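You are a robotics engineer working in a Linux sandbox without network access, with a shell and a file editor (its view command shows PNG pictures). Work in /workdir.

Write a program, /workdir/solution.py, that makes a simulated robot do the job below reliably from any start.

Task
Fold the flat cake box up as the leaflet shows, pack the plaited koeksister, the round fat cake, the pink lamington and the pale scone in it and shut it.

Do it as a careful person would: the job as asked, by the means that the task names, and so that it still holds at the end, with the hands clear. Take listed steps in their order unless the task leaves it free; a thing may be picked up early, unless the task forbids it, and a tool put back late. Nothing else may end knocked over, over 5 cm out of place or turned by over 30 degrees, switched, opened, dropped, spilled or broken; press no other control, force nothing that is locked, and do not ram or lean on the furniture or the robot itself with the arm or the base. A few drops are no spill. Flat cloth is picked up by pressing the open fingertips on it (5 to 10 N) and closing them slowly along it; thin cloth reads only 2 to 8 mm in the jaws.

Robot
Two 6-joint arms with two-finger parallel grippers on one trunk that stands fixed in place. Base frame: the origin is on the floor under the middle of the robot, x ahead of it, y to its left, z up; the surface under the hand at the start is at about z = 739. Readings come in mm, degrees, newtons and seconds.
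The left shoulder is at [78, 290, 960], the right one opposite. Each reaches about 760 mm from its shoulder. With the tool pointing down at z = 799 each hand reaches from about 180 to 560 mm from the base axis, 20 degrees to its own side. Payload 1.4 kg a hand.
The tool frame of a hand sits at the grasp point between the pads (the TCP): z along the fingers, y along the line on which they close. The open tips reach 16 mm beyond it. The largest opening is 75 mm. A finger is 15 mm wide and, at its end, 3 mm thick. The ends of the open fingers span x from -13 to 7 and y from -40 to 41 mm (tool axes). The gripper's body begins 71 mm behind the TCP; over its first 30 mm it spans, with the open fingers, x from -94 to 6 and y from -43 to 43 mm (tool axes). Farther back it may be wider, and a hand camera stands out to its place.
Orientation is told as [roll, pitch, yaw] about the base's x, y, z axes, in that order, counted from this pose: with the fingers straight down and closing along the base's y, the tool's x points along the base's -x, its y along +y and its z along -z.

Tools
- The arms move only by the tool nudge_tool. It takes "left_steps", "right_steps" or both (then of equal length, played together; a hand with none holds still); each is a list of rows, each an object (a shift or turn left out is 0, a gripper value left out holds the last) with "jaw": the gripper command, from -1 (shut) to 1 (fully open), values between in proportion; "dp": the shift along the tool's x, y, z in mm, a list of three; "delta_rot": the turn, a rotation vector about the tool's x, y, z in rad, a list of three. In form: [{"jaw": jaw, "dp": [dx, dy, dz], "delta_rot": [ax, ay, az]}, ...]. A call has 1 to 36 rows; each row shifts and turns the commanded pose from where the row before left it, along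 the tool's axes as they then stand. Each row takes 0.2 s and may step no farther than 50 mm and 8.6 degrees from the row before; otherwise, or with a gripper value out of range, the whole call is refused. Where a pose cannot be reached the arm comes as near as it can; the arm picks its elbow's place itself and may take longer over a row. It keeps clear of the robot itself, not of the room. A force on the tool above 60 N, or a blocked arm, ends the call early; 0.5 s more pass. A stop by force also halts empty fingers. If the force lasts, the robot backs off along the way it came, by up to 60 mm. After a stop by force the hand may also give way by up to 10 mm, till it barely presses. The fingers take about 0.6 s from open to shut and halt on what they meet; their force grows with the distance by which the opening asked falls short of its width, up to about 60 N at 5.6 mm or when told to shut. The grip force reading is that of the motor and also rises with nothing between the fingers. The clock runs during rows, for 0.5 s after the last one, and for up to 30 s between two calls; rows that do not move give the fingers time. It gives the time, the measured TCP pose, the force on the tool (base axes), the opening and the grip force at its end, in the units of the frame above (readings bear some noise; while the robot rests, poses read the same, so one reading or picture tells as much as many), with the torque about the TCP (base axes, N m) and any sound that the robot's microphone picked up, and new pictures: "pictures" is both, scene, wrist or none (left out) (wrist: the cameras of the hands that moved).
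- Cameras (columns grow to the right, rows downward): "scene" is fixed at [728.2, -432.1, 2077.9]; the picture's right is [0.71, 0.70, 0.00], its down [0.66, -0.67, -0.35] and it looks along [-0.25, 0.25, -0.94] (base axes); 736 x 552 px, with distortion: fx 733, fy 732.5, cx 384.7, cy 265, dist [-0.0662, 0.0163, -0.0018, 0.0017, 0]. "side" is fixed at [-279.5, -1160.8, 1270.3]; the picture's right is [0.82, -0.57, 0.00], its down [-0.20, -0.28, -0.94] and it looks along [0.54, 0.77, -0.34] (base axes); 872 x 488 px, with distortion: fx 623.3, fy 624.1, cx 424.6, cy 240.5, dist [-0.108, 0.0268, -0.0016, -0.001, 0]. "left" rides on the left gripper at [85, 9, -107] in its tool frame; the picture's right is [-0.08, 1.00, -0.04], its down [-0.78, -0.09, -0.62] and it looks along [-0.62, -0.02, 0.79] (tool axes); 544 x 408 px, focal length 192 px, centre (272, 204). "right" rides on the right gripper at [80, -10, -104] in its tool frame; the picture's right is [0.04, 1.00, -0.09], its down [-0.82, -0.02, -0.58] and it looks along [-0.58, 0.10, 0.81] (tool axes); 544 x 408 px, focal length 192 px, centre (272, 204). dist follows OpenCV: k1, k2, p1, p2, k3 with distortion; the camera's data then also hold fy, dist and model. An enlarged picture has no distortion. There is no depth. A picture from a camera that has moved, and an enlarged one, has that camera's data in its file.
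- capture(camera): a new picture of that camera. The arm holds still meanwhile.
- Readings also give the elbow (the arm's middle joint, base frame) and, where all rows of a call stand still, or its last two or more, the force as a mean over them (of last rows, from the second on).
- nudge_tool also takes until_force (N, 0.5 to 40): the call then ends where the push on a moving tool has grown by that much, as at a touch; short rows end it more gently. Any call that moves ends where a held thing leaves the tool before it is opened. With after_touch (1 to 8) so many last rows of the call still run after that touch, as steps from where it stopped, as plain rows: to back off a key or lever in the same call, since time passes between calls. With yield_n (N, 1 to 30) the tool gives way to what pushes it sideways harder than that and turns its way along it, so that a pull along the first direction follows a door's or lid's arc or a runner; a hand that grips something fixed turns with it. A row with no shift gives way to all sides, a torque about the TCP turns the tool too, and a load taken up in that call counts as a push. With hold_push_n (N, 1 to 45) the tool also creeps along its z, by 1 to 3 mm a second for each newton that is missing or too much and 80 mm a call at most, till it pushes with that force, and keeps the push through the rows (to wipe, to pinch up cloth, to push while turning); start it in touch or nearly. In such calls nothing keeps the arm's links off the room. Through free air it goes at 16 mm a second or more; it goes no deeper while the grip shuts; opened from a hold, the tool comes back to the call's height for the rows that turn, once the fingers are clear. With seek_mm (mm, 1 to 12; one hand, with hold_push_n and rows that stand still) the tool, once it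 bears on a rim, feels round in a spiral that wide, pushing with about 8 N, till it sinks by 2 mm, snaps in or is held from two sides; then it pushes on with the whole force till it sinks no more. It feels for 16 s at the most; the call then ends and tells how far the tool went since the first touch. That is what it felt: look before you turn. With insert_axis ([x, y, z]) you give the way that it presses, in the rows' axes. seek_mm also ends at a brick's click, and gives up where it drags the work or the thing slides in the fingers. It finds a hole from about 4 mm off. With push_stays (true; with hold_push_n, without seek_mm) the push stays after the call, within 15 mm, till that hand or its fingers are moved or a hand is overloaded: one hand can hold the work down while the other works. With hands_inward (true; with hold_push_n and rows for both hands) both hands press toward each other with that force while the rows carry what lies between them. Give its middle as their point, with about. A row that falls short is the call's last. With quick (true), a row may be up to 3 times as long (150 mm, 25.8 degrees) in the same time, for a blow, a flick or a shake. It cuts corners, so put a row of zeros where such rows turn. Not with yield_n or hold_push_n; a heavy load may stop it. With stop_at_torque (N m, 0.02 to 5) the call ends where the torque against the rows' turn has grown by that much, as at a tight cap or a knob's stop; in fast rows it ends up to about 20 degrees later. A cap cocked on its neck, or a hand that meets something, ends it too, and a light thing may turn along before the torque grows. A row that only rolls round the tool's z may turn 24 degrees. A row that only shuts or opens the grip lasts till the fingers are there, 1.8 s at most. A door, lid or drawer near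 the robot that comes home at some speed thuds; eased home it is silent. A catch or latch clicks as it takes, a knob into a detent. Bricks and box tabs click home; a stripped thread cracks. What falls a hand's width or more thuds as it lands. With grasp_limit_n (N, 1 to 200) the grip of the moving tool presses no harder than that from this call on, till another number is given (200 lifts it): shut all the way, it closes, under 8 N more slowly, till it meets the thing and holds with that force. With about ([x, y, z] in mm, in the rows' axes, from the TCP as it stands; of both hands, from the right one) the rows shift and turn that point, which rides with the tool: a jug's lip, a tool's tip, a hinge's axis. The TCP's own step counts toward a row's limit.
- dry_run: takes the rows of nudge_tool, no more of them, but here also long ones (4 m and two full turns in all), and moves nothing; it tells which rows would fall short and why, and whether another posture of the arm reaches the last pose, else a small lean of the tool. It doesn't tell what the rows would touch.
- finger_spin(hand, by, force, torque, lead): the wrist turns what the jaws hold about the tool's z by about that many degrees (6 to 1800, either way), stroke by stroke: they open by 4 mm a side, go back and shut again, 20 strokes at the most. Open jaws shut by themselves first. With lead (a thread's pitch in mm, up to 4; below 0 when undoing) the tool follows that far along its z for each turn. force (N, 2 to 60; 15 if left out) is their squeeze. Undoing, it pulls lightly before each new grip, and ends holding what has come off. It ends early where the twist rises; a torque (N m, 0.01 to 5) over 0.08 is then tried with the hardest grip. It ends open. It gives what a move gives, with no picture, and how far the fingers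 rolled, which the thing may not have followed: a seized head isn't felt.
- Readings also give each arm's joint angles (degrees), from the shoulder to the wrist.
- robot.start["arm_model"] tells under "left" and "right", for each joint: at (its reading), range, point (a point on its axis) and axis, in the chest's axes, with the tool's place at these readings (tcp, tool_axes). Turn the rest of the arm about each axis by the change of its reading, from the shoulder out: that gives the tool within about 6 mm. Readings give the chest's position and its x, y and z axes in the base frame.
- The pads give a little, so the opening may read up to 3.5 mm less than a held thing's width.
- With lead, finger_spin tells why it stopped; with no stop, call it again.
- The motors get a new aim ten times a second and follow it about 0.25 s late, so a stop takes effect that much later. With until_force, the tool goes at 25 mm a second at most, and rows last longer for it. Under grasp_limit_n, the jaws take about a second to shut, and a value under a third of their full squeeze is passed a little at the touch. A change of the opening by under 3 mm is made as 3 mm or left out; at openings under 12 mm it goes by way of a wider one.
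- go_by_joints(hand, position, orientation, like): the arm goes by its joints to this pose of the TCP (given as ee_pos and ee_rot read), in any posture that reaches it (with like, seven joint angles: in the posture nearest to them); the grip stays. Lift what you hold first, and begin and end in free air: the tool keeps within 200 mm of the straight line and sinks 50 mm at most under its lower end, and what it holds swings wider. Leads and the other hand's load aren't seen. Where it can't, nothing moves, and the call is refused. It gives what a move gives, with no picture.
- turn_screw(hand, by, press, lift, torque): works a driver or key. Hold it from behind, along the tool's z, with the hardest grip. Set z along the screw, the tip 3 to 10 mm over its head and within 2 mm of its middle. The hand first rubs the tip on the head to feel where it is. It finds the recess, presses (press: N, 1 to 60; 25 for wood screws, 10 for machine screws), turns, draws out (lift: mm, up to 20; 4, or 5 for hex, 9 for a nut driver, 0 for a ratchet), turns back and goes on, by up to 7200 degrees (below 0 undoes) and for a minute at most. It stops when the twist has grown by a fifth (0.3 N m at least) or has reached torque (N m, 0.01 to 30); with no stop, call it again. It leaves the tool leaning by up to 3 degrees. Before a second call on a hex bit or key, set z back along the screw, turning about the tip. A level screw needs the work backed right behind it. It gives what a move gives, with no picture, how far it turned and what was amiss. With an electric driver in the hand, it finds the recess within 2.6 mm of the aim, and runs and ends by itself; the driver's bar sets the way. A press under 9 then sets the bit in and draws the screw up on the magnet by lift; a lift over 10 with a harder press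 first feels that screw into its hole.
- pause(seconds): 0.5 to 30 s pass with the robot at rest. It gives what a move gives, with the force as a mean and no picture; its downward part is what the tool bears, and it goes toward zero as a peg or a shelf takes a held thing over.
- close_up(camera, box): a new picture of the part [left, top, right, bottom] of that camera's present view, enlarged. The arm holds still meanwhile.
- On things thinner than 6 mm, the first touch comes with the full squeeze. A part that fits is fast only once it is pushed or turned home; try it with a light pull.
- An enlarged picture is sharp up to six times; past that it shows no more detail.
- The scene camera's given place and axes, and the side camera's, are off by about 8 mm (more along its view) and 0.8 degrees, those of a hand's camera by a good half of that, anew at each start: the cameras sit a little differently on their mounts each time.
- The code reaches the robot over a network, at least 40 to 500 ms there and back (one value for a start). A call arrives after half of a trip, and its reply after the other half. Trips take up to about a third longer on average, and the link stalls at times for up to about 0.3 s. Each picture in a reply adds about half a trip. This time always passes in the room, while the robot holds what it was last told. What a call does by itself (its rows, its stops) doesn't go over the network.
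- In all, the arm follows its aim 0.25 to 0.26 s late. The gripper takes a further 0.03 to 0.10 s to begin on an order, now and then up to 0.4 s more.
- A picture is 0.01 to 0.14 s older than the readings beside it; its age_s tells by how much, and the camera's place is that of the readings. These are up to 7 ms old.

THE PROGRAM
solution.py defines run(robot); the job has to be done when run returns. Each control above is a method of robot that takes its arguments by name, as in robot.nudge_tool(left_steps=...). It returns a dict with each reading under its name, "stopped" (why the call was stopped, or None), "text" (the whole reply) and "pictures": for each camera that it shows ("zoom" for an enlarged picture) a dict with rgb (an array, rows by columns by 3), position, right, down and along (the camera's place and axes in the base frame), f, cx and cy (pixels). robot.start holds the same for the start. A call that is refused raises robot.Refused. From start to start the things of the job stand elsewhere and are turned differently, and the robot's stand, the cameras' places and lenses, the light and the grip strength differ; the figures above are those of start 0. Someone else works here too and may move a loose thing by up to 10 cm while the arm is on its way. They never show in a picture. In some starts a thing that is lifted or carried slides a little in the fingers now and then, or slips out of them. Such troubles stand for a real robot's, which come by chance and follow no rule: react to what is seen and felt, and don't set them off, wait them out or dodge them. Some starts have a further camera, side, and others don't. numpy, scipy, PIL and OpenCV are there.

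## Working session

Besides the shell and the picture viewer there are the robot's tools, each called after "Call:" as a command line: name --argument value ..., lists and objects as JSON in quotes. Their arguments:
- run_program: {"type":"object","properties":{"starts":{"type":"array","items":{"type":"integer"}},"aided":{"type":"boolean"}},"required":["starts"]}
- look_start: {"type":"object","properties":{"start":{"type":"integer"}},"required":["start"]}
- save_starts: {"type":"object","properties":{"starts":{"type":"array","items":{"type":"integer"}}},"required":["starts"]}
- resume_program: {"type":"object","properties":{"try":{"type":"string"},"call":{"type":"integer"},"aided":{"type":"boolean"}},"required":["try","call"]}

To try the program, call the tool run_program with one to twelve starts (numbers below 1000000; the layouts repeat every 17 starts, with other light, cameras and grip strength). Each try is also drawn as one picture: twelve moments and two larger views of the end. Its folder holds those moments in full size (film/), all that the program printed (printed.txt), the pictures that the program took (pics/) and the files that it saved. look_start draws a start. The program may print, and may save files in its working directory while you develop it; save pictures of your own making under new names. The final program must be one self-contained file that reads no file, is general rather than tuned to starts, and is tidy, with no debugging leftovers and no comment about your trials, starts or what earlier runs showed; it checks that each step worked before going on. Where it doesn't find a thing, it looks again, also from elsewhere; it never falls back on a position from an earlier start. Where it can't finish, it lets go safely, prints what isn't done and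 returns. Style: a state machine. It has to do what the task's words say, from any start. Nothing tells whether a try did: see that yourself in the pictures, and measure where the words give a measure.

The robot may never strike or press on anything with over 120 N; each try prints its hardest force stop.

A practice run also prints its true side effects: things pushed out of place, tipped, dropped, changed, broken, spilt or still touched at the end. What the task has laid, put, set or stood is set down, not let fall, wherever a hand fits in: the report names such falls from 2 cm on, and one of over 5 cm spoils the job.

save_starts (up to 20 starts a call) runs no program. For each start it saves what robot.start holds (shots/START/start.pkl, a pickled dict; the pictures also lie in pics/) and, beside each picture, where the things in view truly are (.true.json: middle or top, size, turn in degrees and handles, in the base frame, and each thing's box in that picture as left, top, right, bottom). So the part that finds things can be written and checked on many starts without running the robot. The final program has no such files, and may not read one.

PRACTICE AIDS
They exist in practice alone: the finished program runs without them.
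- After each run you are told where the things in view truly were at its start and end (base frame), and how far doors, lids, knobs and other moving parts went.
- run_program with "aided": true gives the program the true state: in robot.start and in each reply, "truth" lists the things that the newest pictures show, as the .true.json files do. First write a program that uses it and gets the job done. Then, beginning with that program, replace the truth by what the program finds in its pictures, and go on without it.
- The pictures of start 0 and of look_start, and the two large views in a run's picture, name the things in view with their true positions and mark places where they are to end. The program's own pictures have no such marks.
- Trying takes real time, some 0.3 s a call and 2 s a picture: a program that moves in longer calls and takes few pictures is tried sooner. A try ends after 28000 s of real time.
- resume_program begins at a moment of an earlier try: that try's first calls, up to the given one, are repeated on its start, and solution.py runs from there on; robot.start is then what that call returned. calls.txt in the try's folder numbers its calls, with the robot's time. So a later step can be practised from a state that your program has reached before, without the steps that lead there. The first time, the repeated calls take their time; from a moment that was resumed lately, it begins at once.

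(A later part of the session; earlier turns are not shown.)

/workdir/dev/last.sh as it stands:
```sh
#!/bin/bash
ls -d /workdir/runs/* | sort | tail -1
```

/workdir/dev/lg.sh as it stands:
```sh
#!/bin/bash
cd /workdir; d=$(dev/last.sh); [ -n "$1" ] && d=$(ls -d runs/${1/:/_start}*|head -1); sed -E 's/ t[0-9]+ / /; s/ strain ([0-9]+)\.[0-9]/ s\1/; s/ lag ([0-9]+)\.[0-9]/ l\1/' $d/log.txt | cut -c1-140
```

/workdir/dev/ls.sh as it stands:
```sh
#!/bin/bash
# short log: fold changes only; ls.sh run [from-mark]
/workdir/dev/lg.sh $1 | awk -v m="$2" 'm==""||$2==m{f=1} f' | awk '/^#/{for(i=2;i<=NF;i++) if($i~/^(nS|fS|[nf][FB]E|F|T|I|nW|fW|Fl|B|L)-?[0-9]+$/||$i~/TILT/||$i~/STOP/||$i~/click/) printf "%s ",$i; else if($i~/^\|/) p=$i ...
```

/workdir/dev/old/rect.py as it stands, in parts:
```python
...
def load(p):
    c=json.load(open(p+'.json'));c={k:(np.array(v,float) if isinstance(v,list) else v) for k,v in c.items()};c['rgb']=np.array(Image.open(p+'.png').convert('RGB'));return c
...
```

```bash
cd /workdir && for n in 2; do echo "=== $n"; dev/ls.sh 061:$n learn_left; done; dev/lg.sh 061:2 | grep -B4 -A2 'STOP' | head -40
```

```text
=== 2
 == learn_left 55
[14.0] nS10 |439,-337 y20 == fold_sides1 65
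[14.0] nS52 nS25 |446,-336 y20 == fold_sides2 75
[14.0] nS28 nS124 nS127 nS71 |450,-337 y19 == fold_sides3 85
place [ 440.3 -215.9  742.7] 0.0
[13.9] nS83 nS71 |435,-242 y0 == fold_sides4 94
[14.0] nS96 nS123 nS145 nFE-18 nBE-18 nS148 nFE-28 nBE-28 nS87 nFE-10 nBE-10 |434,-242 y0 == fold_sides5 105
[14.0] nS105 nS136 nS150 nFE-31 nBE-31 nS159 nFE-72 nBE-72 nS94 nFE-37 nBE-37 |435,-242 y0 == fold_sides6 116
[14.0] fS19 |434,-242 y-1 == fold_sides7 126
[14.0] STOP:stopped TROUBLE stopped in row 10 (right hand): the force on the tool passed its limit at 60 N (the readings are from after the stop); the commanded
|420,-243 y-1 == fold_sides8 132
[14.0] nS92 fS21 STOP:stopped TROUBLE stopped in row 10 (right hand): the force on the tool passed its limit at 60 N (the readings are from after the stop); the commanded
|408,-244 y-1 == fold_sides9 145
[14.0] fS72 fS69 fS36 |395,-245 y-1 == fold_sides10 163
place [ 440.3 -215.9  742.7] 0.0
[14.0] nS91 |428,-239 y0 == fold_sides11 172
[14.0] fS41 fS68 fS86 fS131 fS74 |414,-240 y0 == fold_sides12 184
[14.0] fS99 fS131 fS143 fFE-18 fBE-18 fS149 fFE-29 fBE-29 fS88 fFE-12 fBE-12 |404,-240 y0 == fold_sides13 195
[14.0] fS106 fS138 fS150 fFE-33 fBE-33 fS160 fFE-75 fBE-75 fS94 fFE-39 fBE-39 |397,-241 y0 == fold_sides14 206
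place [ 440.3 -215.9  742.7] 0.0
[14.0] |429,-238 y0 == fold_sides15 215
[14.0] nS107 nS134 nS159 nFE-70 nBE-70 nS162 nFE-79 nBE-79 nS97 nFE-44 nBE-44 |436,-238 y-1 == fold_sides16 226
 == fold_sides 226
fS89 fBE-14 fBE37 fBE98 fBE154 fS88 fBE93 fBE91 |432,-236 y-2 == fold_ears1 243
nS90 nBE-15 nBE36 F-1 nBE96 TILT1 F-3 I1 nBE157 F-0 I0 nBE93 |431,-236 y-2 == fold_ears2 260
nFE-40 nS88 nFE-14 nFE37 nFE97 TILT1 nFE158 nFE94 nFE93 |430,-236 y-2 == fold_ears3 277
fFE-33 fFE-6 fFE42 fFE100 TILT1 F-3 I1 fS90 fFE150 TILT1 F0 I0 fFE89 |441,-240 y2 == fold_ears4 294
 == fold_ears 294
[2.7] I4 nS92 nFE97 |441,-240 y2 == fold_front1 304
[2.7] T7 I38 nBE92 T6 T-0 I16 |439,-251 y1 == fold_front2 314
[2.7] T9 I52 fFE88 T1 I26 |440,-253 y1 == fold_front3 324
[2.8] I28 nFE96 T13 I62 T2 I33 |438,-254 y1 == fold_front4 336
[14.0] T8 I56 T0 I128 I80 I74 |443,-257 y0 == fold_front5 347
[13.2] T1 T5 I85 F41 T8 I91 F18 T3 I74 |443,-259 y-1 == fold_front6 357
[14.0] F53 T4 I77 nFE95 fBE90 STOP:stopped F40 T5 I84 F32 I91 F29 I94 TILT1 F0 T10 I116 TILT1 F10 T0 I74 |441,-306 y1 == fold_front7 374
[14.0] T3 I76 F57 T5 I82 nFE94 F54 F22 T3 I74 |441,-306 y1 == fold_front8 384
[14.0] F84 T1 I56 fFE89 F45 I69 nFE93 |442,-305 y0 == fold_front9 394
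place [ 425.5 -110.8  742.7] -2.0
[2.4] nS90 |415,-137 y-2 == fold_front10 403
[8.5] TILT1 B1 TILT2 F50 TILT4 F55 B4 TILT5 F60 B6 TILT6 F67 TILT7 F40 T4 I106 B7 TILT6 TROUBLE something holds the left hand back
|412,-140 y-1 == fold_front11 415
F42 T2 I74 B-0 place [ 440.3 -215.9  742.7] 0.0
[14.0] nS89 |430,-232 y0 == fold_front12 434
[11.0] F40 I76 F91 I47 nFE101 fFE99 nFE98 fFE97 F50 I65 nFE93 fFE89 <q0.52 6s ERR:I=36(65) ERR:T=36(2)> |429,-233 y0 == fold_front13 444
place [ 425.5 -110.8  742.7] -2.0
[6.5] nS88 <q0.51 3s ERR:I=40(65) ERR:T=29(2)> |417,-139 y-2 == fold_front14 453
 == end 453
stance far side 14.0 [86.5  0.   0. ] [-10.   0.   0.]
#127 r[105 4 40] F[-14 -1 1] w75
#128 r[106 3 0] F[-7 -2 20] w74
#129 r[105 3 0] F[-2 0 20] w60 g9 |435,-242 y-1
#130 r[120 7 23] F[-6 -1 6] w45 |420,-243 y-1 STOP:stopped in row 10 (right hand): the force on the tool passed
#131 r[112 4 16] F[3 0 -2] w45
#132 l[-178 382 191] F[0 0 -1] w75
--
stance far side 14.0 [86.5  0.   0. ] [-10.   0.   0.]
#140 r[105 2 38] F[-11 -1 0] w75
#141 r[104 1 0] F[-3 0 21] w74
#142 r[105 1 0] F[2 0 21] w61 g12
#143 r[120 5 28] F[-2 0 2] w46 |408,-244 y-1 nS92 fS21 STOP:stopped in row 10 (right hand): the force on the tool passed
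#144 r[110 1 18] F[-1 0 -2] w46
#145 l[-166 383 191] F[0 0 0] w75
--
stance front 14.0 [ 0.  81.5  0. ] [-9.2  0.  -3.9]
#358 r[3 125 74] F[2 1 1] w73
#359 r[1 110 1] F[-1 -2 23] w73
#360 r[1 107 1] F[-4 -2 22] w64 g13 |443,-257 y-1
#361 r[4 112 36] F[-3 0 4] w46 g2 |446,-258 y0 F53 T4 I77 nFE95 fBE90 STOP:stopped in row 9 (right hand): the held thing left the tool;
#362 r[4 111 30] F[5 0 -1] w36 |447,-264 y0 F40 T5 I84
#363 l[-198 415 264] F[-1 0 -1] w75 |447,-271 y0 F32 I91
```

```bash
cd /workdir && dev/lg.sh 061:2 | awk '/^#361 /{f=1} /== fold_front7 /{f=0} /== fold_front10 /{f=1} /== fold_front11 /{f=0} f'; python3 - <<'E'
import pickle,numpy as np
R=pickle.load(open('/workdir/runs/061_start2/rec.pkl','rb'))
for r in R:
    if r['n'] in(130,361): print(r['text'][:900])
E
```

```text
#361 r[4 112 36] F[-3 0 4] w46 g2 |446,-258 y0 F53 T4 I77 nFE95 fBE90 STOP:stopped in row 9 (right hand): the held thing left the tool;
#362 r[4 111 30] F[5 0 -1] w36 |447,-264 y0 F40 T5 I84
#363 l[-198 415 264] F[-1 0 -1] w75 |447,-271 y0 F32 I91
#364 l[-199 422 264] F[5 -4 4] w75 |448,-278 y0 F29 I94
#365 r[2 138 5] F[-3 5 17] w2 g15 |439,-307 y1 TILT1 F0 T10 I116
#366 |439,-308 y1 TILT1
#367 r[10 173 58] F[2 0 -2] w75 |441,-306 y1 F10 T0 I74
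#368 r[-149 112 191] F[2 1 2] w75
see q0.52 6s
see q0.52 4s
== fold_front10 403 cpu 177.0
pin 20.5
#404 r[25 -150 81] F[1 -1 1] w75
#405 r[22 -117 3] F[-1 -1 14] w74
stance front 8.5 [-50.   81.5   0. ] [-8.  0. -6.]
#406 l[-46 127 68] F[-1 0 2] w75
#407 l[-44 112 60] F[-3 3 5] w75 s3 l1
#408 l[-44 97 55] F[-1 1 3] w75 s1 l2
#409 l[-47 90 61] F[0 1 -4] w75 |415,-137 y-2 TILT1 B1 s4 l3
#410 l[-46 82 59] F[0 3 -5] w75 |415,-137 y-2 TILT2 F50 s9 l5
#411 l[-45 73 57] F[-1 3 -7] w75 |415,-137 y-2 TILT4 F55 B4 s14 l6
#412 l[-44 67 54] F[-1 4 -1] w75 |415,-137 y-2 TILT5 F60 B6 s21 l8
#413 l[-44 64 56] F[0 5 -2] w75 |414,-137 y-2 TILT6 F67 s23 l4
#414 l[-44 78 42] F[0 3 2] w53 g4 |412,-140 y-1 TILT7 F40 T4 I106 B7 s33 l10
#415 l[-43 80 41] F[1 -1 1] w52 g1 |412,-140 y-1 TILT6
TROUBLE something holds the left hand back
t: 290.1
left_ee_pos: [244.5, 137.1, 954.8]
left_ee_rot: [-2.2, -5.9, -3.2]
left_wrist_force: [-0.2, 0.4, 0.5]
left_moment: [-0.02, 0.02, 0.04]
left_width: 75.0
left_grasp_force: 0.1
left_joint angles: [36.7, -3.2, 0.0, 112.8, 64.3, 91.4, 33.3]
left_elbow: [64.1, 297.1, 1224.0]
right_ee_pos: [521.2, -241.2, 779.9]
right_ee_rot: [31.4, -0.1, -87.1]
right_wrist_force: [-6.0, -0.6, 5.7]
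right_moment: [0.11, -0.18, -0.05]
right_width: 45.1
right_grasp_force: 0.0
right_joint angles: [1.6, 35.4, 0.0, 117.4, -4.1, 89.4, 88.9]
right_elbow: [232.9, -295.0, 1175.1]
right joints allow a turn about the tool's z of: [20.0, -210.0]
chest position: [-0.1, 0.0, 960.1]
chest axes: [[1.0, -0.0001, 0.0], [0.0001, 1.0, 0.0], [0.0, 0.0, 1.0]]
stops so far: 1, the hardest at 60 N
stopped in row 10 (right hand): the force on the tool passed its limit at 60 N (the readings are from after the stop); the commande
t: 896.8
left_ee_pos: [245.9, 138.7, 1028.3]
left_ee_rot: [-1.7, -5.4, -3.1]
left_wrist_force: [-0.7, 1.0, -1.9]
left_moment: [-0.04, -0.01, 0.0]
left_width: 75.0
left_grasp_force: 0.1
left_joint angles: [36.4, -1.8, 0.0, 94.6, 81.7, 91.5, 33.1]
left_elbow: [69.0, 293.0, 1223.9]
right_ee_pos: [440.8, -163.9, 788.3]
right_ee_rot: [44.1, -22.6, -11.7]
right_wrist_force: [-2.8, 0.1, 3.8]
right_moment: [0.01, -0.16, 0.03]
right_width: 45.8
right_grasp_force: 1.5
right_joint angles: [3.9, 33.0, 0.0, 125.0, -12.4, 53.4, 18.0]
right_elbow: [223.0, -289.1, 1181.2]
right joints allow a turn about the tool's z of: [100.0, -140.0]
chest position: [-0.1, 0.1, 960.1]
chest axes: [[1.0, 0.0, 0.0], [0.0, 1.0, -0.0001], [0.0, 0.0001, 1.0]]
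stops so far: 2, the hardest at 60 N
stopped in row 9 (right hand): the held thing left the tool; the commanded pose is now the measured one
```

```bash
cd /workdir && for n in 3; do echo "=== $n"; dev/ls.sh 061:$n fold_ears | cut -c1-330; done; dev/lg.sh 061:3 | grep -B4 -A1 'STOP.*the force' | head -40
```

```text
=== 3
 == fold_ears 260
[4.8] I10 nS92 nFE94 nFE92 |415,-236 y-1 == fold_front1 270
[4.9] nBE93 T9 I44 fBE90 T6 I47 T-0 I22 |412,-246 y-1 == fold_front2 280
[2.9] T9 I60 T1 I31 |410,-253 y-1 == fold_front3 290
[14.0] T6 I54 fFE89 T0 I128 I80 I74 |418,-258 y-2 == fold_front4 302
[11.4] I68 T3 I78 I86 F41 T7 I88 F16 T2 I74 |420,-264 y-2 == fold_front5 313
[10.0] F58 T4 I77 nBE92 I79 F28 T2 I74 |420,-266 y-2 == fold_front6 323
[14.0] F36 F87 T1 I54 F47 I66 <q0.55 6s ERR:T=29(1) ERR:I=42(66)> |418,-266 y-3 == fold_front7 333
place [ 423.9 -125.4  738.5] -4.0
[1.9] nS90 TILT1 nS89 |418,-132 y-5 == fold_front8 342
[7.8] F49 F57 F69 F85 F87 TILT2 F90 B2 fFE90 I71 B0 F90 T3 I87 F89 T7 I114 F90 T8 I128 T20 I135 nFE90 TILT1 T42 I128 nS90 TILT1 T46 I127 T51 I125 ridge 24.8 [44.  77.9 52.7] [-7.7 -6.  -2.4]
T37 I126 T44 I121 T48 I118 T62 I104 TILT1 F89 T56 I110 fS87 STOP:stopped TROUBLE stopped in row 3 (right hand): the force on the tool passed its limit at 87 N (the readings are from after the stop); the commanded 
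|417,-128 y-4 == fold_front9 376
F88 T47 I102 F52 T35 I80 fS86 fFE88 fW1 place [ 423.9 -125.4  738.5] -4.0
[14.0] |418,-125 y-4 == fold_front10 398
[11.0] F54 F63 F74 F83 TILT1 F87 TILT2 F89 B2 nFE91 F90 B-0 fFE90 T36 I83 T43 I97 T54 I118 nFE90 fFE90 TILT1 B-1 TILT1 T60 I120 B-0 ridge 26.8 [44.  77.9 52.7] [-7.6 -6.  -2.4]
F90 T52 I114 fS88 T58 I108 T73 I94 TILT3 T61 I108 STOP:stopped TILT4 TROUBLE stopped in row 5 (right hand): the force on the tool passed its limit at 73 N (the readings are from after the stop); the commanded 
|418,-122 y-4 == fold_front11 431
F88 T52 I102 F52 T39 I78 fFE88 place [ 423.9 -125.4  738.5] -4.0
[14.0] TILT1 |417,-127 y-4 == fold_front12 453
[10.5] F54 F65 F76 F86 F87 TILT1 F90 nFE91 F90 fFE90 F87 T40 I82 T48 I96 F90 T57 I116 nFE90 TILT7 T61 I118 B-3 L-1 TILT1 B-0 L-0 ridge 26.4 [44.  77.9 52.7] [-7.6 -6.  -2.4]
T55 I112 F89 T67 I101 T78 I91 T66 I102 F90 T68 I112 T78 I102 T80 I100 click, click T90 I90 fS89 T89 <q0.52 7s ERR:nFE=84(90)> |413,-125 y-4 == fold_front13 504
 == fold_front 504
[14.0] fW52 fW44 fW23 <q0.52 2s ERR:nFE=84(90)> |409,-124 y-4 == fold_wings1 514
[14.0] fW98 fW141 fW78 <q0.51 3s POSE[ 2.6  0.6 -1. ] ERR:nFE=84(90)> |411,-124 y-4 == fold_wings2 524
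[14.0] fW99 fW137 fW165 fW98 <q0.52 2s ERR:nFE=84(90)>  == fold_wings3 535
[-2.9] nW53 nW46 nW22 <q0.51 3s ERR:nFE=84(90)> |411,-125 y-4 == fold_wings4 545
[-1.1] nW99 nW138 nW76 <q0.52 5s ERR:nFE=84(90)> |410,-125 y-5 == fold_wings5 555
[14.0] nW97 nW130 nW164 nW97 <q0.51 3s ERR:nFE=84(90)> |409,-125 y-5 == fold_wings6 566
 == fold_wings 566
[12.5] Fl56 Fl29 <q0.51 3s POSE[ 2.7  0.3 -0.2] ERR:nFE=84(90)> |409,-127 y-5 == raise_back1 576
[12.3] Fl104 Fl101 Fl56 <q0.52 6s ERR:nFE=84(90)> |409,-129 y-5 == raise_back2 586
[3.5] Fl67 Fl111 Fl66 B13 L9 Fl50 B38 L12 Fl51 B66 Fl53 B38 L2 Fl57 B27 L-0 <q0.50 3s ERR:nFE=84(90)> |409,-124 y-5 == raise_back3 606
 == raise_back 606
tray 8.0  r [520 163] 9.0  l [594 148] 7.6  k [720  70] 7.4  r [654  81] 5.3
plan round cake 20 9 57.2
STOP:stopped STOP:stopped STOP:stopped <q0.51 3s ERR:nFE=84(90)>  == pack1 642
tray 8.8  r [ 445 -161] 8.1  l [594 148] 7.6  k [720  70] 7.6  r [652  81] 5.4
plan round cake 5 3 51.2
STOP:stopped STOP:stopped <q0.51 3s ERR:nFE=84(90)>  == pack2 671
tray 8.9  r [ 445 -161] 8.2  l [593 148] 7.8  k [721  69] 7.8  r [ 377 -155] 4.8
plan lamington 17 12 59.0
TROUBLE the lamington isn't where it was
 == pack3 675
<q0.51 4s ERR:nFE=84(90)> tray 9.2  r [ 445 -161] 8.2  l [645 109] 7.9  k [721  67] 7.7  r [ 378 -155] 4.8
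plan lamington 8 11 53.6
STOP:stopped <q0.51 3s ERR:nFE=84(90)>  == pack4 708
tray 9.3  r [ 445 -161] 8.7  k [721  69] 7.7  l [461 -96] 7.6  r [ 379 -155] 4.7
plan koeksister 0 0 0.0
plan koeksister 0 0 0.0
tray 36.6 [445.  177.8 759.5] [  0.   0. -10.]
 == pack5 715
tray 9.2  r [ 445 -161] 8.8  l [461 -96] 7.6  k [653  91] 7.4  r [ 377 -155] 4.6
plan koeksister 1 12 48.2
STOP:stopped <q0.50 3s ERR:nFE=84(90)>  == pack6 739
tray 9.2  r [ 445 -161] 8.9  l [462 -97] 7.3  k [393 -95] 6.8  r [ 378 -155] 5.0
 == pack 741
tray 36.1 [378.4 200.2 759.5] [  0.   0. -10.]
tray 9.3  r [ 446 -161] 8.6  l [462 -97] 7.5  k [392 -95] 6.7  r [ 380 -154] 5.0
 == put_tray_back1 749
 == put_tray_back 749
[14.0] [14.0] B9 L-2 Fl102 B6 L-4 Fl79 B10 Fl68 <q0.44 4s ERR:nFE=84(90)> <q0.46 4s ERR:nFE=84(90)> TROUBLE the left hand can't get at the front
|412,-122 y-2 == shut1 772
[14.0] TROUBLE the right hand can't get at the back
 == shut2 780
L-3 [14.0] TROUBLE the right hand can't get at the back
|412,-124 y-2 == shut3 789
 == end 789
#370 r[50 74 55] F[2 0 1] w3 s3 l1
#371 r[52 73 54] F[4 2 12] w4 g3 T44 I121
#372 r[52 74 55] F[-2 -1 18] w4 g4 |413,-127 y-4 T48 I118
#373 r[52 75 54] F[2 0 23] w4 g4 T62 I104
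#374 (l w16 g3) r[31 55 18] F[-3 -1 2] w3 |417,-128 y-4 TILT1 F89 T56 I110 fS87 STOP:stopped in row 3 (right hand): the force on the tool pa
#375 (l w16 g2) r[31 49 8] F[12 3 -4] w3
--
#425 r[49 74 57] F[-8 -2 2] w4 s1 l0
#426 r[49 73 54] F[1 0 3] w4 s1 l1
#427 r[50 73 52] F[2 0 12] w5 g2 T58 I108
#428 r[50 74 52] F[0 0 18] w5 g4 T73 I94
#429 r[38 58 12] F[3 1 -1] w4 |418,-122 y-4 TILT3 T61 I108 STOP:stopped in row 5 (right hand): the force on the tool passed
#430 r[38 53 5] F[-5 -1 0] w4 |418,-122 y-4 TILT4
```

```bash
cd /workdir && dev/lg.sh 061:3 | awk '/== put_tray_back 749/{f=1} /== shut1 /{f=0} f'; echo; dev/lg.sh 061:12 | awk '/== put_tray_back 629/{f=1} /^#645/{f=0} f'
```

```text
== put_tray_back 749 cpu 256.1
stance front 14.0 [-0.  81.5  0. ] [-9.4  0.  -3.4]
#750 l[7 81 75] F[-7 4 3] w3
#751 l[7 81 54] F[3 -1 7] w3
stance back 14.0 [  0.  -81.5   0. ] [ 8.7 -0.  -5. ]
#752 r[-14 -272 69] F[-1 -1 2] w4 B9 L-2 Fl102
#753 r[-8 -237 54] F[0 -2 -1] w4 |412,-122 y-2 B6 L-4 Fl79
#754 r[-8 -220 69] F[1 -3 -2] w4 B10 Fl68 s1 l2
#755 r[-7 -180 113] F[4 -8 -4] w4 s0 l2
#756 r[-4 -144 113] F[2 -3 -2] w40 s0 l0
#757 r[-2 -118 92] F[0 -2 2] w75 s1 l0
#758 r[-3 -93 81] F[-1 -2 4] w75 s0 l1
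#759 r[-1 -82 75] F[0 -3 4] w75 s1 l1
#760 r[-2 -70 72] F[-4 2 1] w75 s2 l2
#761 r[3 -68 71] F[-4 1 -1] w75 s1 l2
#762 r[2 -63 68] F[-3 0 -3] w75 s1 l1
#763 r[1 -61 65] F[1 -1 -1] w75 s1 l0
#764 r[-1 -58 63] F[-1 0 -3] w75 s2 l1
#765 r[2 -54 59] F[2 -1 -1] w75 s0 l1
#766 r[1 -56 60] F[0 0 -2] w75 s1 l0
#767 l[10 122 67] F[6 -4 -4] w3
#768 l[-137 333 196] F[1 0 1] w75
see q0.44 4s ERR:nFE=84(90)
see q0.46 4s ERR:nFE=84(90)
TROUBLE the left hand can't get at the front

== put_tray_back 629 cpu 220.5
stance front 14.0 [ 0.  81.5  0. ] [-9.4  0.  -3.4]
#630 l[5 79 79] F[0 0 2] w2
#631 l[4 78 57] F[1 1 8] w2
stance back 14.0 [  0.  -81.5   0. ] [ 8.7 -0.  -5. ]
#632 r[-14 -268 71] F[-1 1 1] w2
#633 r[8 -233 55] F[0 -5 -1] w2
#634 r[6 -218 71] F[3 -8 -5] w2 B33 s1 l1
#635 r[8 -177 114] F[3 -3 -1] w2 B50 L2 s1 l1
#636 r[9 -144 117] F[4 -6 -2] w40 B66 L6 s3 l4
#637 r[6 -117 92] F[3 -5 -1] w75 B78 L7 nBE92 s3 l1
#638 r[3 -92 79] F[0 -2 1] w75 B90 fBE90 s2 l2
#639 r[9 -82 75] F[-1 -4 4] w74 L15 s7 l4
#640 r[7 -70 71] F[1 -4 2] w74 L28 s7 l1
#641 r[7 -66 68] F[-2 -1 1] w74 L36 s8 l1
#642 r[7 -63 66] F[1 -3 -2] w74 L44 s10 l1
#643 r[7 -60 64] F[2 -5 -2] w74 L52 s11 l1
#644 r[6 -57 62] F[-1 -4 2] w74 L59 s12 l0
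```

```bash
cd /workdir && dev/ls.sh 061:9 fold_ears | cut -c1-330; dev/lg.sh 061:9 | grep -B4 -A1 'STOP.*the force' | head -40; dev/lg.sh 061:9 | awk '/== pack2 /{f=1} f' | head -70
```

```text
 == fold_ears 264
place [ 418.7 -254.   739.6] 0.0
[14.0] TILT5 TILT5 F1 F-0 B0 L-0 |412,-235 y0 == fold_front1 274
[2.8] T0 I10 nS92 nFE97 |410,-234 y-1 == fold_front2 284
[2.8] T9 I48 fBE90 T6 nFE95 T0 I24 |410,-238 y-2 == fold_front3 294
[2.7] T6 I74 nFE94 T5 I76 T1 I41 fS91 nFE92 |408,-234 y-2 == fold_front4 304
[14.0] T5 I62 T0 I129 I80 I74 |414,-234 y-1 == fold_front5 315
[11.5] T4 I85 F43 T5 I88 F15 T2 I75 <q0.52 5s ERR:T=29(2) ERR:I=51(75)> |416,-232 y-2 == fold_front6 325
[12.1] F59 T4 I81 nBE92 F28 T2 I75 <q0.51 5s ERR:T=28(2) ERR:I=52(75)> |416,-229 y-2 == fold_front7 335
[14.0] F30 F87 T-1 I56 F47 T0 I68 <q0.51 6s ERR:T=27(0) ERR:I=44(68)> |418,-223 y-2 == fold_front8 345
place [ 407.  -149.2  739.6] -2.0
[9.5] nS90 TILT1 nS89 <q0.52 3s ERR:T=25(0) ERR:I=46(68)> |404,-134 y-2 == fold_front9 354
[9.9] F54 TILT1 F67 F82 F85 B1 TILT2 F90 B2 TILT1 I76 B1 T4 I95 fFE90 T6 I112 T8 I129 T22 I135 nFE90 T24 T48 I126 nS90 T53 I124 T55 I123 ridge 11.5 [43.7 77.7 52.4] [-5.6 -8.  -2. ]
T41 fFE90 T42 I121 T51 I114 T80 I86 F89 T82 I85 T67 I99 F90 I112 T68 T76 I104 T80 I100 click, click T94 I87 T92 <q0.50 6s ERR:I=102(87)> |395,-133 y-2 == fold_front10 404
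 == fold_front 404
[14.0] fW53 fW44 fW22 <q0.51 2s ERR:I=102(87)> |397,-133 y-2 == fold_wings1 414
[14.0] fW102 fW145 fW80 |400,-133 y-2 == fold_wings2 424
[14.0] fW100 fW132 fW163 fW168 fW100 |402,-133 y-2 == fold_wings3 435
[11.9] nW1 nW44 nW20 |402,-132 y-1 == fold_wings4 446
[14.0] STOP:stopped TROUBLE stopped in row 4 (right hand): the force on the tool passed its limit at 60 N (the readings are from after the stop); the commanded 
 == fold_wings5 450
[14.0] nW94 nW145 nW78 |400,-132 y-1 == fold_wings6 467
[14.0] nW101 nW130 nW168 nW99 |399,-132 y-1 == fold_wings7 478
 == fold_wings 478
[12.3] Fl56 Fl54 Fl27 |399,-134 y-1 == raise_back1 488
[12.5] Fl97 Fl54 |400,-139 y-1 == raise_back2 498
[3.1] Fl67 Fl111 Fl65 B13 L9 Fl51 B40 L11 B66 Fl53 B38 L2 Fl57 B27 L-0 |400,-136 y-1 == raise_back3 518
 == raise_back 518
tray 7.9  r [330  59] 9.0  k [555  77] 8.1  r [469  71] 7.5  l [393  63] 6.9
plan round cake 20 7 54.2
 == pack1 538
tray 8.3  k [556  77] 8.0  r [ 437 -186] 7.5  r [470  69] 7.2  l [392  63] 6.8
plan round cake 20 3 51.2
STOP:stopped  == pack2 562
tray 8.3  k [554  78] 8.1  r [ 437 -184] 7.5  r [ 366 -186] 7.2  l [393  62] 6.8
plan lamington 20 10 51.7
STOP:stopped TROUBLE the lamington isn't in the fingers
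 == pack3 579
tray 8.4  k [556  77] 8.3  r [ 367 -186] 7.3  r [ 438 -184] 7.2  l [394  63] 7.0
plan lamington 20 10 51.7
STOP:stopped TROUBLE the lamington isn't in the fingers
 == pack4 603
tray 8.4  k [555  78] 8.2  r [ 438 -184] 7.3  r [ 366 -186] 7.3  l [395  65] 6.8
plan lamington 20 10 51.7
STOP:stopped STOP:stopped TROUBLE the lamington isn't in the fingers
 == pack5 631
 == end 631
see q0.50 3s
== fold_wings4 446 cpu 185.8
stance near wing 14.0 [ -82.3 -222.6    0. ] [10. -0.  0.]
#447 r[-91 -220 35] F[-1 0 1] w75
#448 r[-88 -217 6] F[1 0 0] w75 STOP:stopped in row 4 (right hand): the force on the tool passed
#449 r[-93 -221 2] F[-1 1 0] w75
== pack2 562 cpu 222.8
#563 r[-123 -63 200] F[0 -1 0] w75
#564 l[-187 376 197] F[2 0 3] w75
tray 8.3  k [554  78] 8.1  r [ 437 -184] 7.5  r [ 366 -186] 7.2  l [393  62] 6.8
plan lamington 20 10 51.7
#566 l[-10 218 60] F[-2 1 0] w67 shift [-2.  4.  0.] 8.416892
#568 l[-12 220 15] F[-3 1 1] w67
#569 l[-11 220 12] F[1 0 1] w48
#570 l[-11 220 12] F[0 1 0] w45
#571 l[-11 220 12] F[-1 1 0] w42 g2
#572 l[-12 220 11] F[-1 1 1] w44
#573 l[-11 220 12] F[-1 0 1] w41 g2
#574 l[-11 221 32] F[-1 0 -2] w41 STOP:stopped in row 3 (left hand): the held thing left the tool;
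#575 l[-11 220 32] F[0 -1 0] w41
#576 r[-123 -64 201] F[1 0 0] w75
#577 r[-122 -63 202] F[0 0 -2] w75
#578 l[-11 221 34] F[-2 1 -1] w41
#579 l[-22 227 85] F[6 -4 -1] w41
TROUBLE the lamington isn't in the fingers
== pack3 579 cpu 224.1
#580 l[-22 226 84] F[-1 3 0] w41
#581 r[-122 -63 202] F[-1 0 0] w75
#582 r[-116 -266 202] F[0 1 0] w75
#583 l[-161 280 196] F[0 0 0] w75
see q0.48 4s
#587 r[-122 -63 201] F[0 -2 -1] w75
#588 l[-186 376 198] F[1 -3 4] w75
tray 8.4  k [556  77] 8.3  r [ 367 -186] 7.3  r [ 438 -184] 7.2  l [394  63] 7.0
plan lamington 20 10 51.7
#590 l[-8 219 60] F[-1 1 0] w66 shift [-2.  4.  0.] 8.020693
#592 l[-11 222 14] F[1 0 2] w66
#593 l[-12 224 11] F[-2 1 1] w48
#594 l[-11 223 11] F[-1 1 0] w45
#595 l[-10 223 11] F[1 0 0] w42
#596 l[-11 223 11] F[2 -1 0] w44
#597 l[-10 223 11] F[0 0 2] w41 g2
#598 l[-11 223 31] F[1 0 -1] w40 STOP:stopped in row 3 (left hand): the held thing left the tool;
#599 l[-11 223 31] F[0 0 0] w40
#600 r[-122 -63 201] F[-1 0 0] w75
#601 r[-119 -63 204] F[-2 1 -2] w75
#602 l[-12 222 34] F[5 -4 -4] w40
#603 l[-20 228 86] F[1 -1 -2] w40
TROUBLE the lamington isn't in the fingers
== pack4 603 cpu 229.6
#604 l[-21 228 85] F[0 -1 -1] w40
#605 r[-120 -62 204] F[0 0 0] w75
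#606 r[-116 -266 201] F[1 0 -1] w75
#607 l[-160 281 197] F[2 -1 1] w75
see q0.49 4s
#611 r[-122 -63 201] F[-1 0 -1] w75
#612 l[-186 376 198] F[0 0 1] w75
tray 8.4  k [555  78] 8.2  r [ 438 -184] 7.3  r [ 366 -186] 7.3  l [395  65] 6.8
plan lamington 20 10 51.7
#614 l[-9 221 61] F[-1 1 1] w67 shift [0. 2. 0.] 8.366263
#616 l[-10 222 14] F[-4 4 3] w67
#617 l[-11 223 11] F[-5 4 0] w48
#618 l[-10 223 11] F[0 0 0] w45
#619 l[-11 223 11] F[-1 1 1] w42 g1 STOP:stopped in row 3 (left hand): the held thing left the tool;
#620 l[-10 223 11] F[0 1 0] w42 g1
#621 r[-122 -64 201] F[0 1 0] w75
#622 r[-120 -63 204] F[2 -1 0] w75
#623 l[-10 223 12] F[0 0 -1] w42
#624 l[-10 222 12] F[0 0 -2] w45
#625 l[-9 222 13] F[0 -1 0] w39 g2 STOP:stopped in row 3 (left hand): the held thing left the tool;
#626 (l w39 g2) l[-9 222 13] F[0 0 0] w39 g2
#627 (l w39 g3) r[-120 -63 204] F[0 0 0] w75
#628 (l w39 g2) r[-122 -63 202] F[-1 -2 -2] w75
#629 l[-9 223 13] F[-5 2 1] w39 g2
#630 l[-10 223 34] F[1 0 -2] w39
#631 l[-19 231 85] F[2 -2 -2] w39
```

```bash
cd /workdir && cat dev/k6_cakes.py; python3 - <<'E'
import pickle,numpy as np,glob
for d in ['060_start9','061_start9','061_start12','061_start3','058_start1','058_start0']:
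    R=pickle.load(open(f'/workdir/runs/{d}/rec.pkl','rb'));s='';on=False
    for r in R:
        if r['tool']!='nudge_tool': continue
        a=r['arms']['left'];T=[t for n,t in r['truth'].items() if 'lamington' in n]
        if not T: continue
        t=T[0];c=np.array(t.get('centre',t.get('top')))
        g=float([l for l in r['text'].split('\n') if l.startswith('left_grasp')][0].split(':')[1])
        if np.linalg.norm(c[:2]-a['pose'][:2,3])<40 and a['width']<60 and a['width']>20: s+=f" {a['width']:.1f}/{g:.1f}"+(f"^{c[2]-z0:.0f}" if on and c[2]-z0>3 else '')+('!' if 'left the tool' in r['text'] else '');z0=c[2] if not on else z0;on=True;size=t['size']
    print(d,size,s)
E
```

```text
# ---------------------------------------------------------------- the cakes

# A cake's frame lies under its middle, with x along its length.
Cake = namedtuple("Cake", "kind pose size")
CAKE_SIZES = {"round cake": (51.0, 51.0, 27.5), "lamington": (44.0, 44.0, 27.0), "koeksister": (86.0, 30.0, 21.0)}
CAKE_SEATS = (("round cake", (36, -36)), ("round cake", (-36, -36)), ("lamington", (47, 26)), ("koeksister", (-26, 24)))
PAD = np.array([-4.0, 0.0, 8.0])
SOFT_GRIP = 1.8


def cake_shape(kind):
    """Points on the surface of a cake of unit size."""
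    around = np.array([heading(angle)[:2] for angle in range(0, 360, 15)])
    squareness, rings = {"round cake": (2, ((0, 0.85), (0.3, 1), (0.6, 0.95), (0.85, 0.7), (1, 0.3))),
                         "lamington": (9, ((0, 1), (0.9, 1), (1, 0.9))),
                         "koeksister": (2.6, ((0, 0.7), (0.5, 1), (1, 0.7)))}[kind]
    around = around / np.linalg.norm(around, squareness, axis=1, keepdims=True) / 2
    return np.concatenate([lifted(around * width, z) for z, width in rings])


def redness(rgb, palette, light):
    """From 0 to 1, by how much each pixel is redder than card would be; all the cakes are."""
    excess = rgb[..., 0] + 6 - (rgb[..., 1] + 6) * np.exp(palette.card[0])
    return np.clip((excess / light - 0.02) / 0.12, 0, 1).astype(np.float32)


def find_cakes(view, kinds, floor, low, high, blocks):
    """Those of the cakes that show between two corners of the table, beside the blocks."""
    plan, eye = Plan(view, floor + 14, low, high, 1.5), view.pose[:3, 3]
    free = plan.shown.astype(np.uint8)
    for block in blocks:
        corners = cast(apply(block.pose, list(itertools.product((-1, 1), repeat=3)) * (block.half + 1)), eye, floor + 14)
        cv2.fillPoly(free, [cv2.convexHull(((corners - plan.points[0, 0]) / plan.cell)[:, 1::-1].round().astype(np.int32))], 0)
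    red = redness(plan.rgb, view.palette, np.median(plan.rgb[plan.shown, 1]))
    pink = plan.tint[..., 1] > view.palette.card[1] + 0.15

    def match(kind):
        outline = cv2.convexHull((cake_shape(kind) * CAKE_SIZES[kind])[:, :2].astype(np.float32))[:, 0]
        shown = red * (pink == (kind == "lamington"))
        where, score = plan.match(shown * free, (1 - shown) * free, [outline], range(0, 180, 180 if kind == "round cake" else 5), (30, 7))
        return score, kind, where, outline

    cakes, kinds = [], list(kinds)
    while kinds:
        score, kind, where, outline = max(map(match, set(kinds)), key=lambda found: found[0])
        log('  ',kind[0],where[:2,3].round().astype(int),score*10)
        if score < 0.35:
            break
        kinds.remove(kind)
        free[within(1.1 * outline, apply(inv(where), plan.points.reshape(-1, 3))).reshape(free.shape)] = 0
        where[:3, 3] = *cast(where[None, :3, 3], eye, floor + CAKE_SIZES[kind][2] / 2)[0, :2], floor
        cakes.append(Cake(kind, where, np.array(CAKE_SIZES[kind])))
    return cakes


def cake_shift(view, cake):
    """How far from its supposed place a cake shows, or None where it doesn't show close by."""
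    red = redness(cv2.GaussianBlur(view.rgb, (0, 0), 1.0), view.palette, np.median(view.rgb[..., 1]))
    surface = apply(cake.pose, cake_shape(cake.kind) * cake.size)
    rim = surface[cv2.convexHull(view.project(surface).astype(np.float32), returnPoints=False).ravel()]
    rim = np.concatenate([np.linspace(a, b, int(np.linalg.norm(a - b) / 3) + 1, False) for a, b in zip(rim, np.roll(rim, 1, 0))])

    def contrast(shift):
        inner, outer = (view.project(rim.mean(0) + shift + np.multiply.outer(scales, rim - rim.mean(0)))
                        for scales in ((0.6, 0.8, 0.92), (1.08, 1.2)))
        return view.sample(inner, red).mean() - view.sample(outer, red).mean()

    best = max((np.array([x, y, 0.0]) for x, y in itertools.product(range(-16, 17, 2), repeat=2)), key=contrast)
    log('  shift',best,contrast(best)*10)
    return best if contrast(best) > 0.25 and np.linalg.norm(best) < 13 else None


def cake_block(cake):
    return Block(shifted(cake.pose, cake.size[2] / 2 * Z), cake.size * ((0.44, 0.44, 0.5) if cake.kind == "round cake" else 0.5))


class Packer:
    """The moves that pack cakes."""

    def __init__(self, rig, room):
        self.rig, self.room = rig, room

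    def worth(self, arm, steps, without=()):
        """How well the arm can take these steps, its fingers keeping clear of cakes and walls too; below 0 it can't."""
        ease = self.room.ease(arm, steps, without)
        if ease < 0:
            return -np.inf
        fingers = hand_balls(steps[0].opening, arm.mount)[:2 * len(FINGER_BALLS)]
        room = block_gap(np.c_[apply(steps[0].pose, fingers[:, :3]), fingers[:, 3]], self.room.blocks(("tray", "bottom", *without)))
        return 10 + min(ease, 10) + 2 * min(room, 5)

    @staticmethod
    def aloft(arm, hold):
        """Where the arm lifts a cake to from a hold, high enough to pass over the box's walls."""
        return Step(shifted(hold.pose, 70 * Z + 12 * unit((ARM_FOOT[arm.side] - hold.pose[:3, 3]) * (1, 1, 0))))

    def holds(self, arm, cake, spare):
        """For each pitch and roll of the hand, the worth of its best hold on a cake, and that hold."""
        along, home = bearing(cake.pose[:, 0]), bearing(ARM_FOOT[arm.side] - cake.pose[:3, 3])
        backs = {"round cake": home + np.arange(-60, 61, 20), "lamington": along + np.arange(0, 360, 90),
                 "koeksister": along + np.array([0, 180])}[cake.kind]
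        best = {}
        rolls = (-22, -11, 0, 11, 22) if cake.kind == "lamington" else (-12, -6, 0, 6, 12)
        for pitch, roll, back in itertools.product((5, 15, 25, 34), rolls, backs):
            opening = min(FULL_OPENING, cake.size[1] + spare + abs(roll) / 4)
            T = placed(attitude(back, pitch, roll), cake.pose[:3, 3] + 0.45 * cake.size[2] * Z, PAD)
            step = above(Step(T, opening), max(0, cake.pose[2, 3] + 3 - apply(T, tip_corners(opening))[:, 2].min()))
            worth = self.worth(arm, [step, above(step, 50), self.aloft(arm, step)]) - abs(roll) / 4 - abs(pitch - 20) / 10
            if worth > best.get((pitch, roll), (0, None))[0]:
                best[pitch, roll] = (worth, step)
        return best

    def plan(self, arm, cake, seat):
        """The holds in which the arm takes a cake and sets it down on a seat, or None."""
        surface = apply(seat, cake_shape(cake.kind) * cake.size)
        if block_gap(np.c_[surface, np.zeros(len(surface))], list(self.room.fixtures.values())) < -5:
            return None
        takes = self.holds(arm, cake, 20)
        puts = self.holds(arm, cake._replace(pose=seat), 9) if takes else {}
        pairs = [(takes[a][0] + puts[b][0] - tilt / 2, takes[a][1], above(puts[b][1], cake.size[0] / 3 * sind(tilt)))
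                 for a, b in itertools.product(takes, puts) for tilt in [np.hypot(*np.subtract(a, b))] if tilt < 23]
        log('plan',cake.kind,len(takes),len(puts),max([p[0] for p in pairs],default=0.0))
        return max(pairs, key=lambda pair: pair[0])[1:] if pairs else None

    def carry(self, arm, cake, take, put):
        """Look at a cake again from just above it, take it softly, and set it down."""
        self.room.go(arm, above(take, 45), rest=1, grasp_limit_n=FULL_GRIP)
        shift = cake_shift(self.rig.look(arm.side), cake)
        if shift is None:
            raise Trouble("the %s isn't where it was" % cake.kind)
        take = Step(shifted(take.pose, shift / 2), take.opening)
        self.rig.move(arm, [above(take, 25), take], 12)
        sink = abs(take.pose[2, 1]) * (take.opening - cake.size[1]) / 2
        self.rig.move(arm, [above(take, -sink)._replace(opening=cake.size[1] + 4)], 2)
        self.grip_softly(arm, 0.7 * cake.size[1])
        try:
            self.check_grip(arm, cake)
            self.rig.move(arm, [above(take, 20)], 8, arm.opening)
            self.rig.move(arm, [above(take, 50), self.aloft(arm, take)], 15, arm.opening)
            self.check_grip(arm, cake)
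            self.room.go(arm, self.aloft(arm, put), 24)
        except Trouble:
            if arm.grip > SOFT_GRIP / 3 and gap(arm.pose, take.pose)[0] < 85:
                self.set_down(arm, take)
            raise
        self.check_grip(arm, cake)
        self.set_down(arm, put)

    def grip_softly(self, arm, least):
        """Close the jaws step by step till they hold; small steps, which they can't take, go by way of a wider opening."""
        while arm.grip < SOFT_GRIP and arm.opening > least:
            for change in (-3.1,) if arm.grip < SOFT_GRIP / 4 else (3.1, -4.4):
                self.rig.move(arm, [], opening=arm.opening + change, rest=2)

    @staticmethod
    def check_grip(arm, cake):
        if arm.grip < SOFT_GRIP / 3:
            raise Trouble("the %s isn't in the fingers" % cake.kind)

    def set_down(self, arm, hold):
        self.rig.move(arm, [above(hold, 50), above(hold, 12), hold], 10, arm.opening)
        self.rig.move(arm, [hold] * 4 + [above(hold, 50), self.aloft(arm, hold)], 12, min(FULL_OPENING, arm.width + 13))

    def shift_tray(self, arm, to):
        """Take the tray by its rim and slide it to a pose."""
        tray = self.room.fixtures["tray"]
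        ways = []
        for point, normal in zip(*outline_samples(rectangle(2 * tray.half[:2] - 12), 38)):
            for back, pitch, roll, opening in itertools.product((90, -90), (0, 15, 30), (-20, -10, 0, 10, 20), (24, 44)):
                T = placed(attitude(bearing(normal) + back, pitch, roll), (*point, TRAY_FLOOR + pitch / 12))
                way = [Step(blend(tray.pose, to, s) @ T, opening) for s in (0, 0.5, 1)]
                lever = cross(apply(tray.pose, T[:3, 3]) - tray.pose[:3, 3], unit(to[:3, 3] - tray.pose[:3, 3]))[2]
                worth = self.worth(arm, way[::2] + [above(step, 45) for step in way[::2]])
                ways.append((worth - abs(lever) / 12 - pitch / 8 + opening * (0.15 - abs(roll) / 100), way))
        worth, way = max(ways, key=lambda pair: pair[0])
        log('tray',worth,way[0].pose[:3,3],way[0].pose[:3,2]*10)
        if worth < -10:
            raise Trouble("the %s hand can't get at the tray" % arm.side)
        self.room.go(arm, above(way[0], 45), grasp_limit_n=FULL_GRIP)
        self.rig.move(arm, [way[0], way[0]._replace(force=-1.5 * Z)], 12)
        self.rig.move(arm, [], opening=0, rest=5, grasp_limit_n=20)
        if arm.width < 1.5:
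            raise Trouble("the tray's rim isn't in the fingers")
        self.rig.move(arm, way[1:], 8, 0, rest=2)
        self.rig.move(arm, [Step(arm.pose)], opening=0)
        self.rig.move(arm, [Step(arm.pose)] * 3 + [above(Step(arm.pose), 45)], 12, 24)
        self.room.fixtures["tray"] = tray._replace(pose=to)Traceback (most recent call last):
  File "<stdin>", line 11, in <module>
NameError: name 'size' is not defined. Did you mean: 'slice'?
```

```bash
cd /workdir && cat > dev/grips.py <<'E'
import pickle,numpy as np,glob,sys
for d in sys.argv[1:]:
  for d in sorted(glob.glob(f"/workdir/runs/{d.replace(':','_start')}"+('' if ':' in d else '*'))):
    R=pickle.load(open(f'{d}/rec.pkl','rb'))
    for name in [n for n in R[-1]['truth'] if 'box' not in n and 'tray' not in n and 'leaflet' not in n]:
        s='';on=False
        for r in R:
            if r['tool']!='nudge_tool' or name not in r['truth']: continue
            a=r['arms']['left'];t=r['truth'][name];c=np.array(t.get('centre',t.get('top')))
            g=float([l for l in r['text'].split('\n') if l.startswith('left_grasp')][0].split(':')[1])
            if np.linalg.norm(c[:2]-a['pose'][:2,3])<40 and a['width']<t['size'][1]+3 and a['width']>10: s+=f" {a['width']:.1f}/{g:.1f}"+(f"^{c[2]-z0:.0f}" if on and c[2]-z0>3 else '')+('!' if 'left the tool' in r['text'] else '');z0=c[2] if not on else z0;on=True;size=t['size']
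        if s: print(d[14:],name,size,s[:260])
E
python3 dev/grips.py 058 060 061; grep -il "broken\|dent" runs/0[56]*/*.txt | head
```

```text
058_start0 plaited koeksister [92.0, 32.0, 21.0]  31.3/2.0 31.3/2.4^20 31.3/1.4^68 31.3/1.5^67 31.3/1.5
058_start0 round fat cake [57.0, 57.0, 30.0]  52.4/2.1 52.4/2.5^20 52.4/2.7^67 52.4/2.6^66 52.4/2.2
058_start0 pale scone [49.0, 49.0, 26.0]  44.8/2.4 44.8/2.3^14 44.8/2.6^64 44.8/1.8^62 44.8/2.2
058_start1 plaited koeksister [91.0, 32.0, 20.0]  28.1/4.2 28.1/4.6^17 28.1/4.5^60 28.1/4.0^69 28.1/4.8
058_start1 pink lamington [48.0, 42.0, 29.0]  41.9/2.5 41.9/2.8^13 41.9/2.7 40.0/0.2! 40.0/1.6 34.6/5.2 34.6/5.3^13 34.6/5.1 35.4/3.6 35.4/3.5^11 35.4/3.9^61 35.4/4.0^59 35.4/4.0
058_start1 pale scone [51.0, 51.0, 28.0]  47.5/2.3 47.5/1.6^17 47.5/1.6^60 47.5/1.6^62 47.5/1.2
058_start5 plaited koeksister [94.0, 33.0, 20.0]  31.3/1.9 31.3/1.7^20 31.3/2.3^68 31.3/2.1^62 31.3/1.8
058_start5 pale scone [47.0, 47.0, 26.0]  41.6/2.9! 44.0/1.5 40.3/4.2 40.3/4.3^20 40.3/4.2^66 40.3/4.6^65 40.3/4.2
060_start2 plaited koeksister [87.0, 31.0, 19.0]  31.1/0.2 28.3/0.1 24.4/0.2 21.2/0.0 18.3/0.1 33.4/0.1 33.4/0.1 31.1/0.0 28.6/0.1 24.6/0.2 21.6/0.1 18.7/0.0 33.6/0.1 33.6/0.0 31.1/0.1 26.7/3.9! 26.0/0.8 26.0/0.1 26.0/0.0 21.0/0.0 18.1/0.1
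060_start2 round fat cake [52.0, 52.0, 27.0]  52.1/0.1 49.4/1.4! 49.4/1.4 49.4/1.4 46.2/4.7! 46.2/4.9 46.2/4.4 46.2/4.9^21 46.2/4.3^71 46.2/4.8^70 46.2/4.9
060_start2 pink lamington [44.0, 38.0, 25.0]  39.3/1.4! 38.6/0.1 38.9/1.2 35.9/5.3! 35.9/5.8 35.9/5.9 35.9/5.9^16 35.9/5.6^68 35.9/5.9^64 35.9/5.7
060_start2 pale scone [49.0, 49.0, 26.0]  49.8/0.1 46.2/1.8 46.2/1.9^20 46.2/1.8^68 46.2/2.2^71 46.2/2.3
060_start3 plaited koeksister [92.0, 32.0, 20.0]  33.9/0.1 30.8/0.0 27.9/0.0 24.9/0.2 20.9/0.0 17.8/0.1 33.0/0.0 33.0/0.0 34.1/0.1 29.5/1.9! 29.5/2.0 29.5/2.0 29.0/0.1 29.0/0.1 29.0/0.0 33.9/0.3 30.4/1.6 30.4/2.2^20 30.4/1.9^70 30.4/2.4^69 30.1/1.7
060_start3 round fat cake [57.0, 57.0, 27.0]  59.0/0.0 56.5/0.1 51.9/1.4! 51.9/1.7 51.9/1.6 51.9/1.9^23 51.9/2.0^71 51.9/1.9^68 51.9/1.5
060_start3 pink lamington [45.0, 39.0, 28.0]  41.8/1.0 38.3/1.4! 38.3/1.9 38.3/2.1 38.3/2.1^15 38.3/2.1^67 38.3/2.0^65 38.3/2.0
060_start3 pale scone [48.0, 48.0, 26.0]  49.7/0.1 44.9/1.2! 44.9/1.4 44.9/0.9 42.2/2.3 42.2/3.0^20 42.2/2.8^71 42.2/2.9^70 42.2/2.9
061_start12 plaited koeksister [84.0, 30.0, 19.0]  30.9/0.1 28.2/0.1 25.2/4.6 25.2/4.8^15 25.2/5.0^68 25.2/3.9^74 25.2/4.7^8
061_start12 round fat cake [54.0, 54.0, 29.0]  55.1/0.1 52.0/0.1 47.6/2.4! 47.3/2.8 47.3/2.4 47.6/2.8^24 47.6/3.8^70 47.6/3.1^70 47.6/2.8
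061_start12 pink lamington [47.0, 41.0, 27.0]  42.8/2.2! 42.8/2.9 42.8/2.4 42.8/2.1^22 42.8/2.0^71 42.8/2.5^70 42.8/2.6^4
061_start12 pale scone [50.0, 50.0, 26.0]  51.7/0.0 49.0/1.7! 49.0/1.3 49.0/0.8 52.0/0.0 47.3/2.7! 47.3/2.5 47.3/2.9 47.3/2.8^15 47.3/2.8^68 47.3/3.3^68 47.3/2.9
061_start3 plaited koeksister [92.0, 32.0, 20.0]  33.9/0.7 33.0/0.1 29.5/2.4! 29.5/3.5 29.3/2.7 29.5/2.9^21 29.5/2.9^68 29.5/3.2^69 29.3/3.2
061_start3 round fat cake [57.0, 57.0, 27.0]  55.0/0.1 52.1/0.6 55.0/0.0 49.5/2.0! 49.5/1.6 49.5/1.7 53.5/0.6 48.6/1.6! 48.8/2.0 48.8/1.8 48.8/1.9^23 48.8/2.4^70 48.8/1.5^66 48.8/1.5
061_start3 pink lamington [45.0, 39.0, 28.0]  40.7/0.1 36.5/1.3 40.5/0.2 35.0/2.8! 35.0/2.9 35.0/3.2 35.0/2.2^20 35.0/2.7^69 35.0/2.7^70 35.0/2.7
061_start3 pale scone [48.0, 48.0, 26.0]  49.1/0.0 44.2/1.6! 44.2/1.5 44.2/1.6 49.3/0.0 44.4/1.3! 44.4/1.5 44.4/1.6 47.5/0.4 42.0/3.5! 42.0/2.8 42.0/2.6 42.0/2.8^18 42.0/3.1^69 42.0/2.9^65 42.0/3.0
061_start9 round fat cake [49.0, 49.0, 27.0]  49.0/0.2 44.0/2.2 44.0/1.5^23 44.0/1.5^72 44.0/1.0^69 44.0/1.5
061_start9 pink lamington [46.0, 40.0, 27.0]  41.6/1.6 40.9/1.8 40.6/0.0! 40.6/0.0 40.6/0.1 40.6/0.0 40.6/0.1 41.5/0.5 40.8/1.8 40.5/0.0! 40.5/0.1 40.5/0.1 40.5/0.2 40.5/0.0 41.9/1.3! 41.8/0.8 41.8/0.8 39.3/1.9! 39.3/2.5 39.3/2.1 39.0/0.2^11 39.0/0.5^62
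061_start9 pale scone [53.0, 53.0, 26.0]  54.7/0.8 53.7/0.1 50.0/1.7! 50.0/1.2 50.0/1.9 50.0/2.3^20 50.0/2.1^71 50.0/2.2^68 50.0/2.1
```

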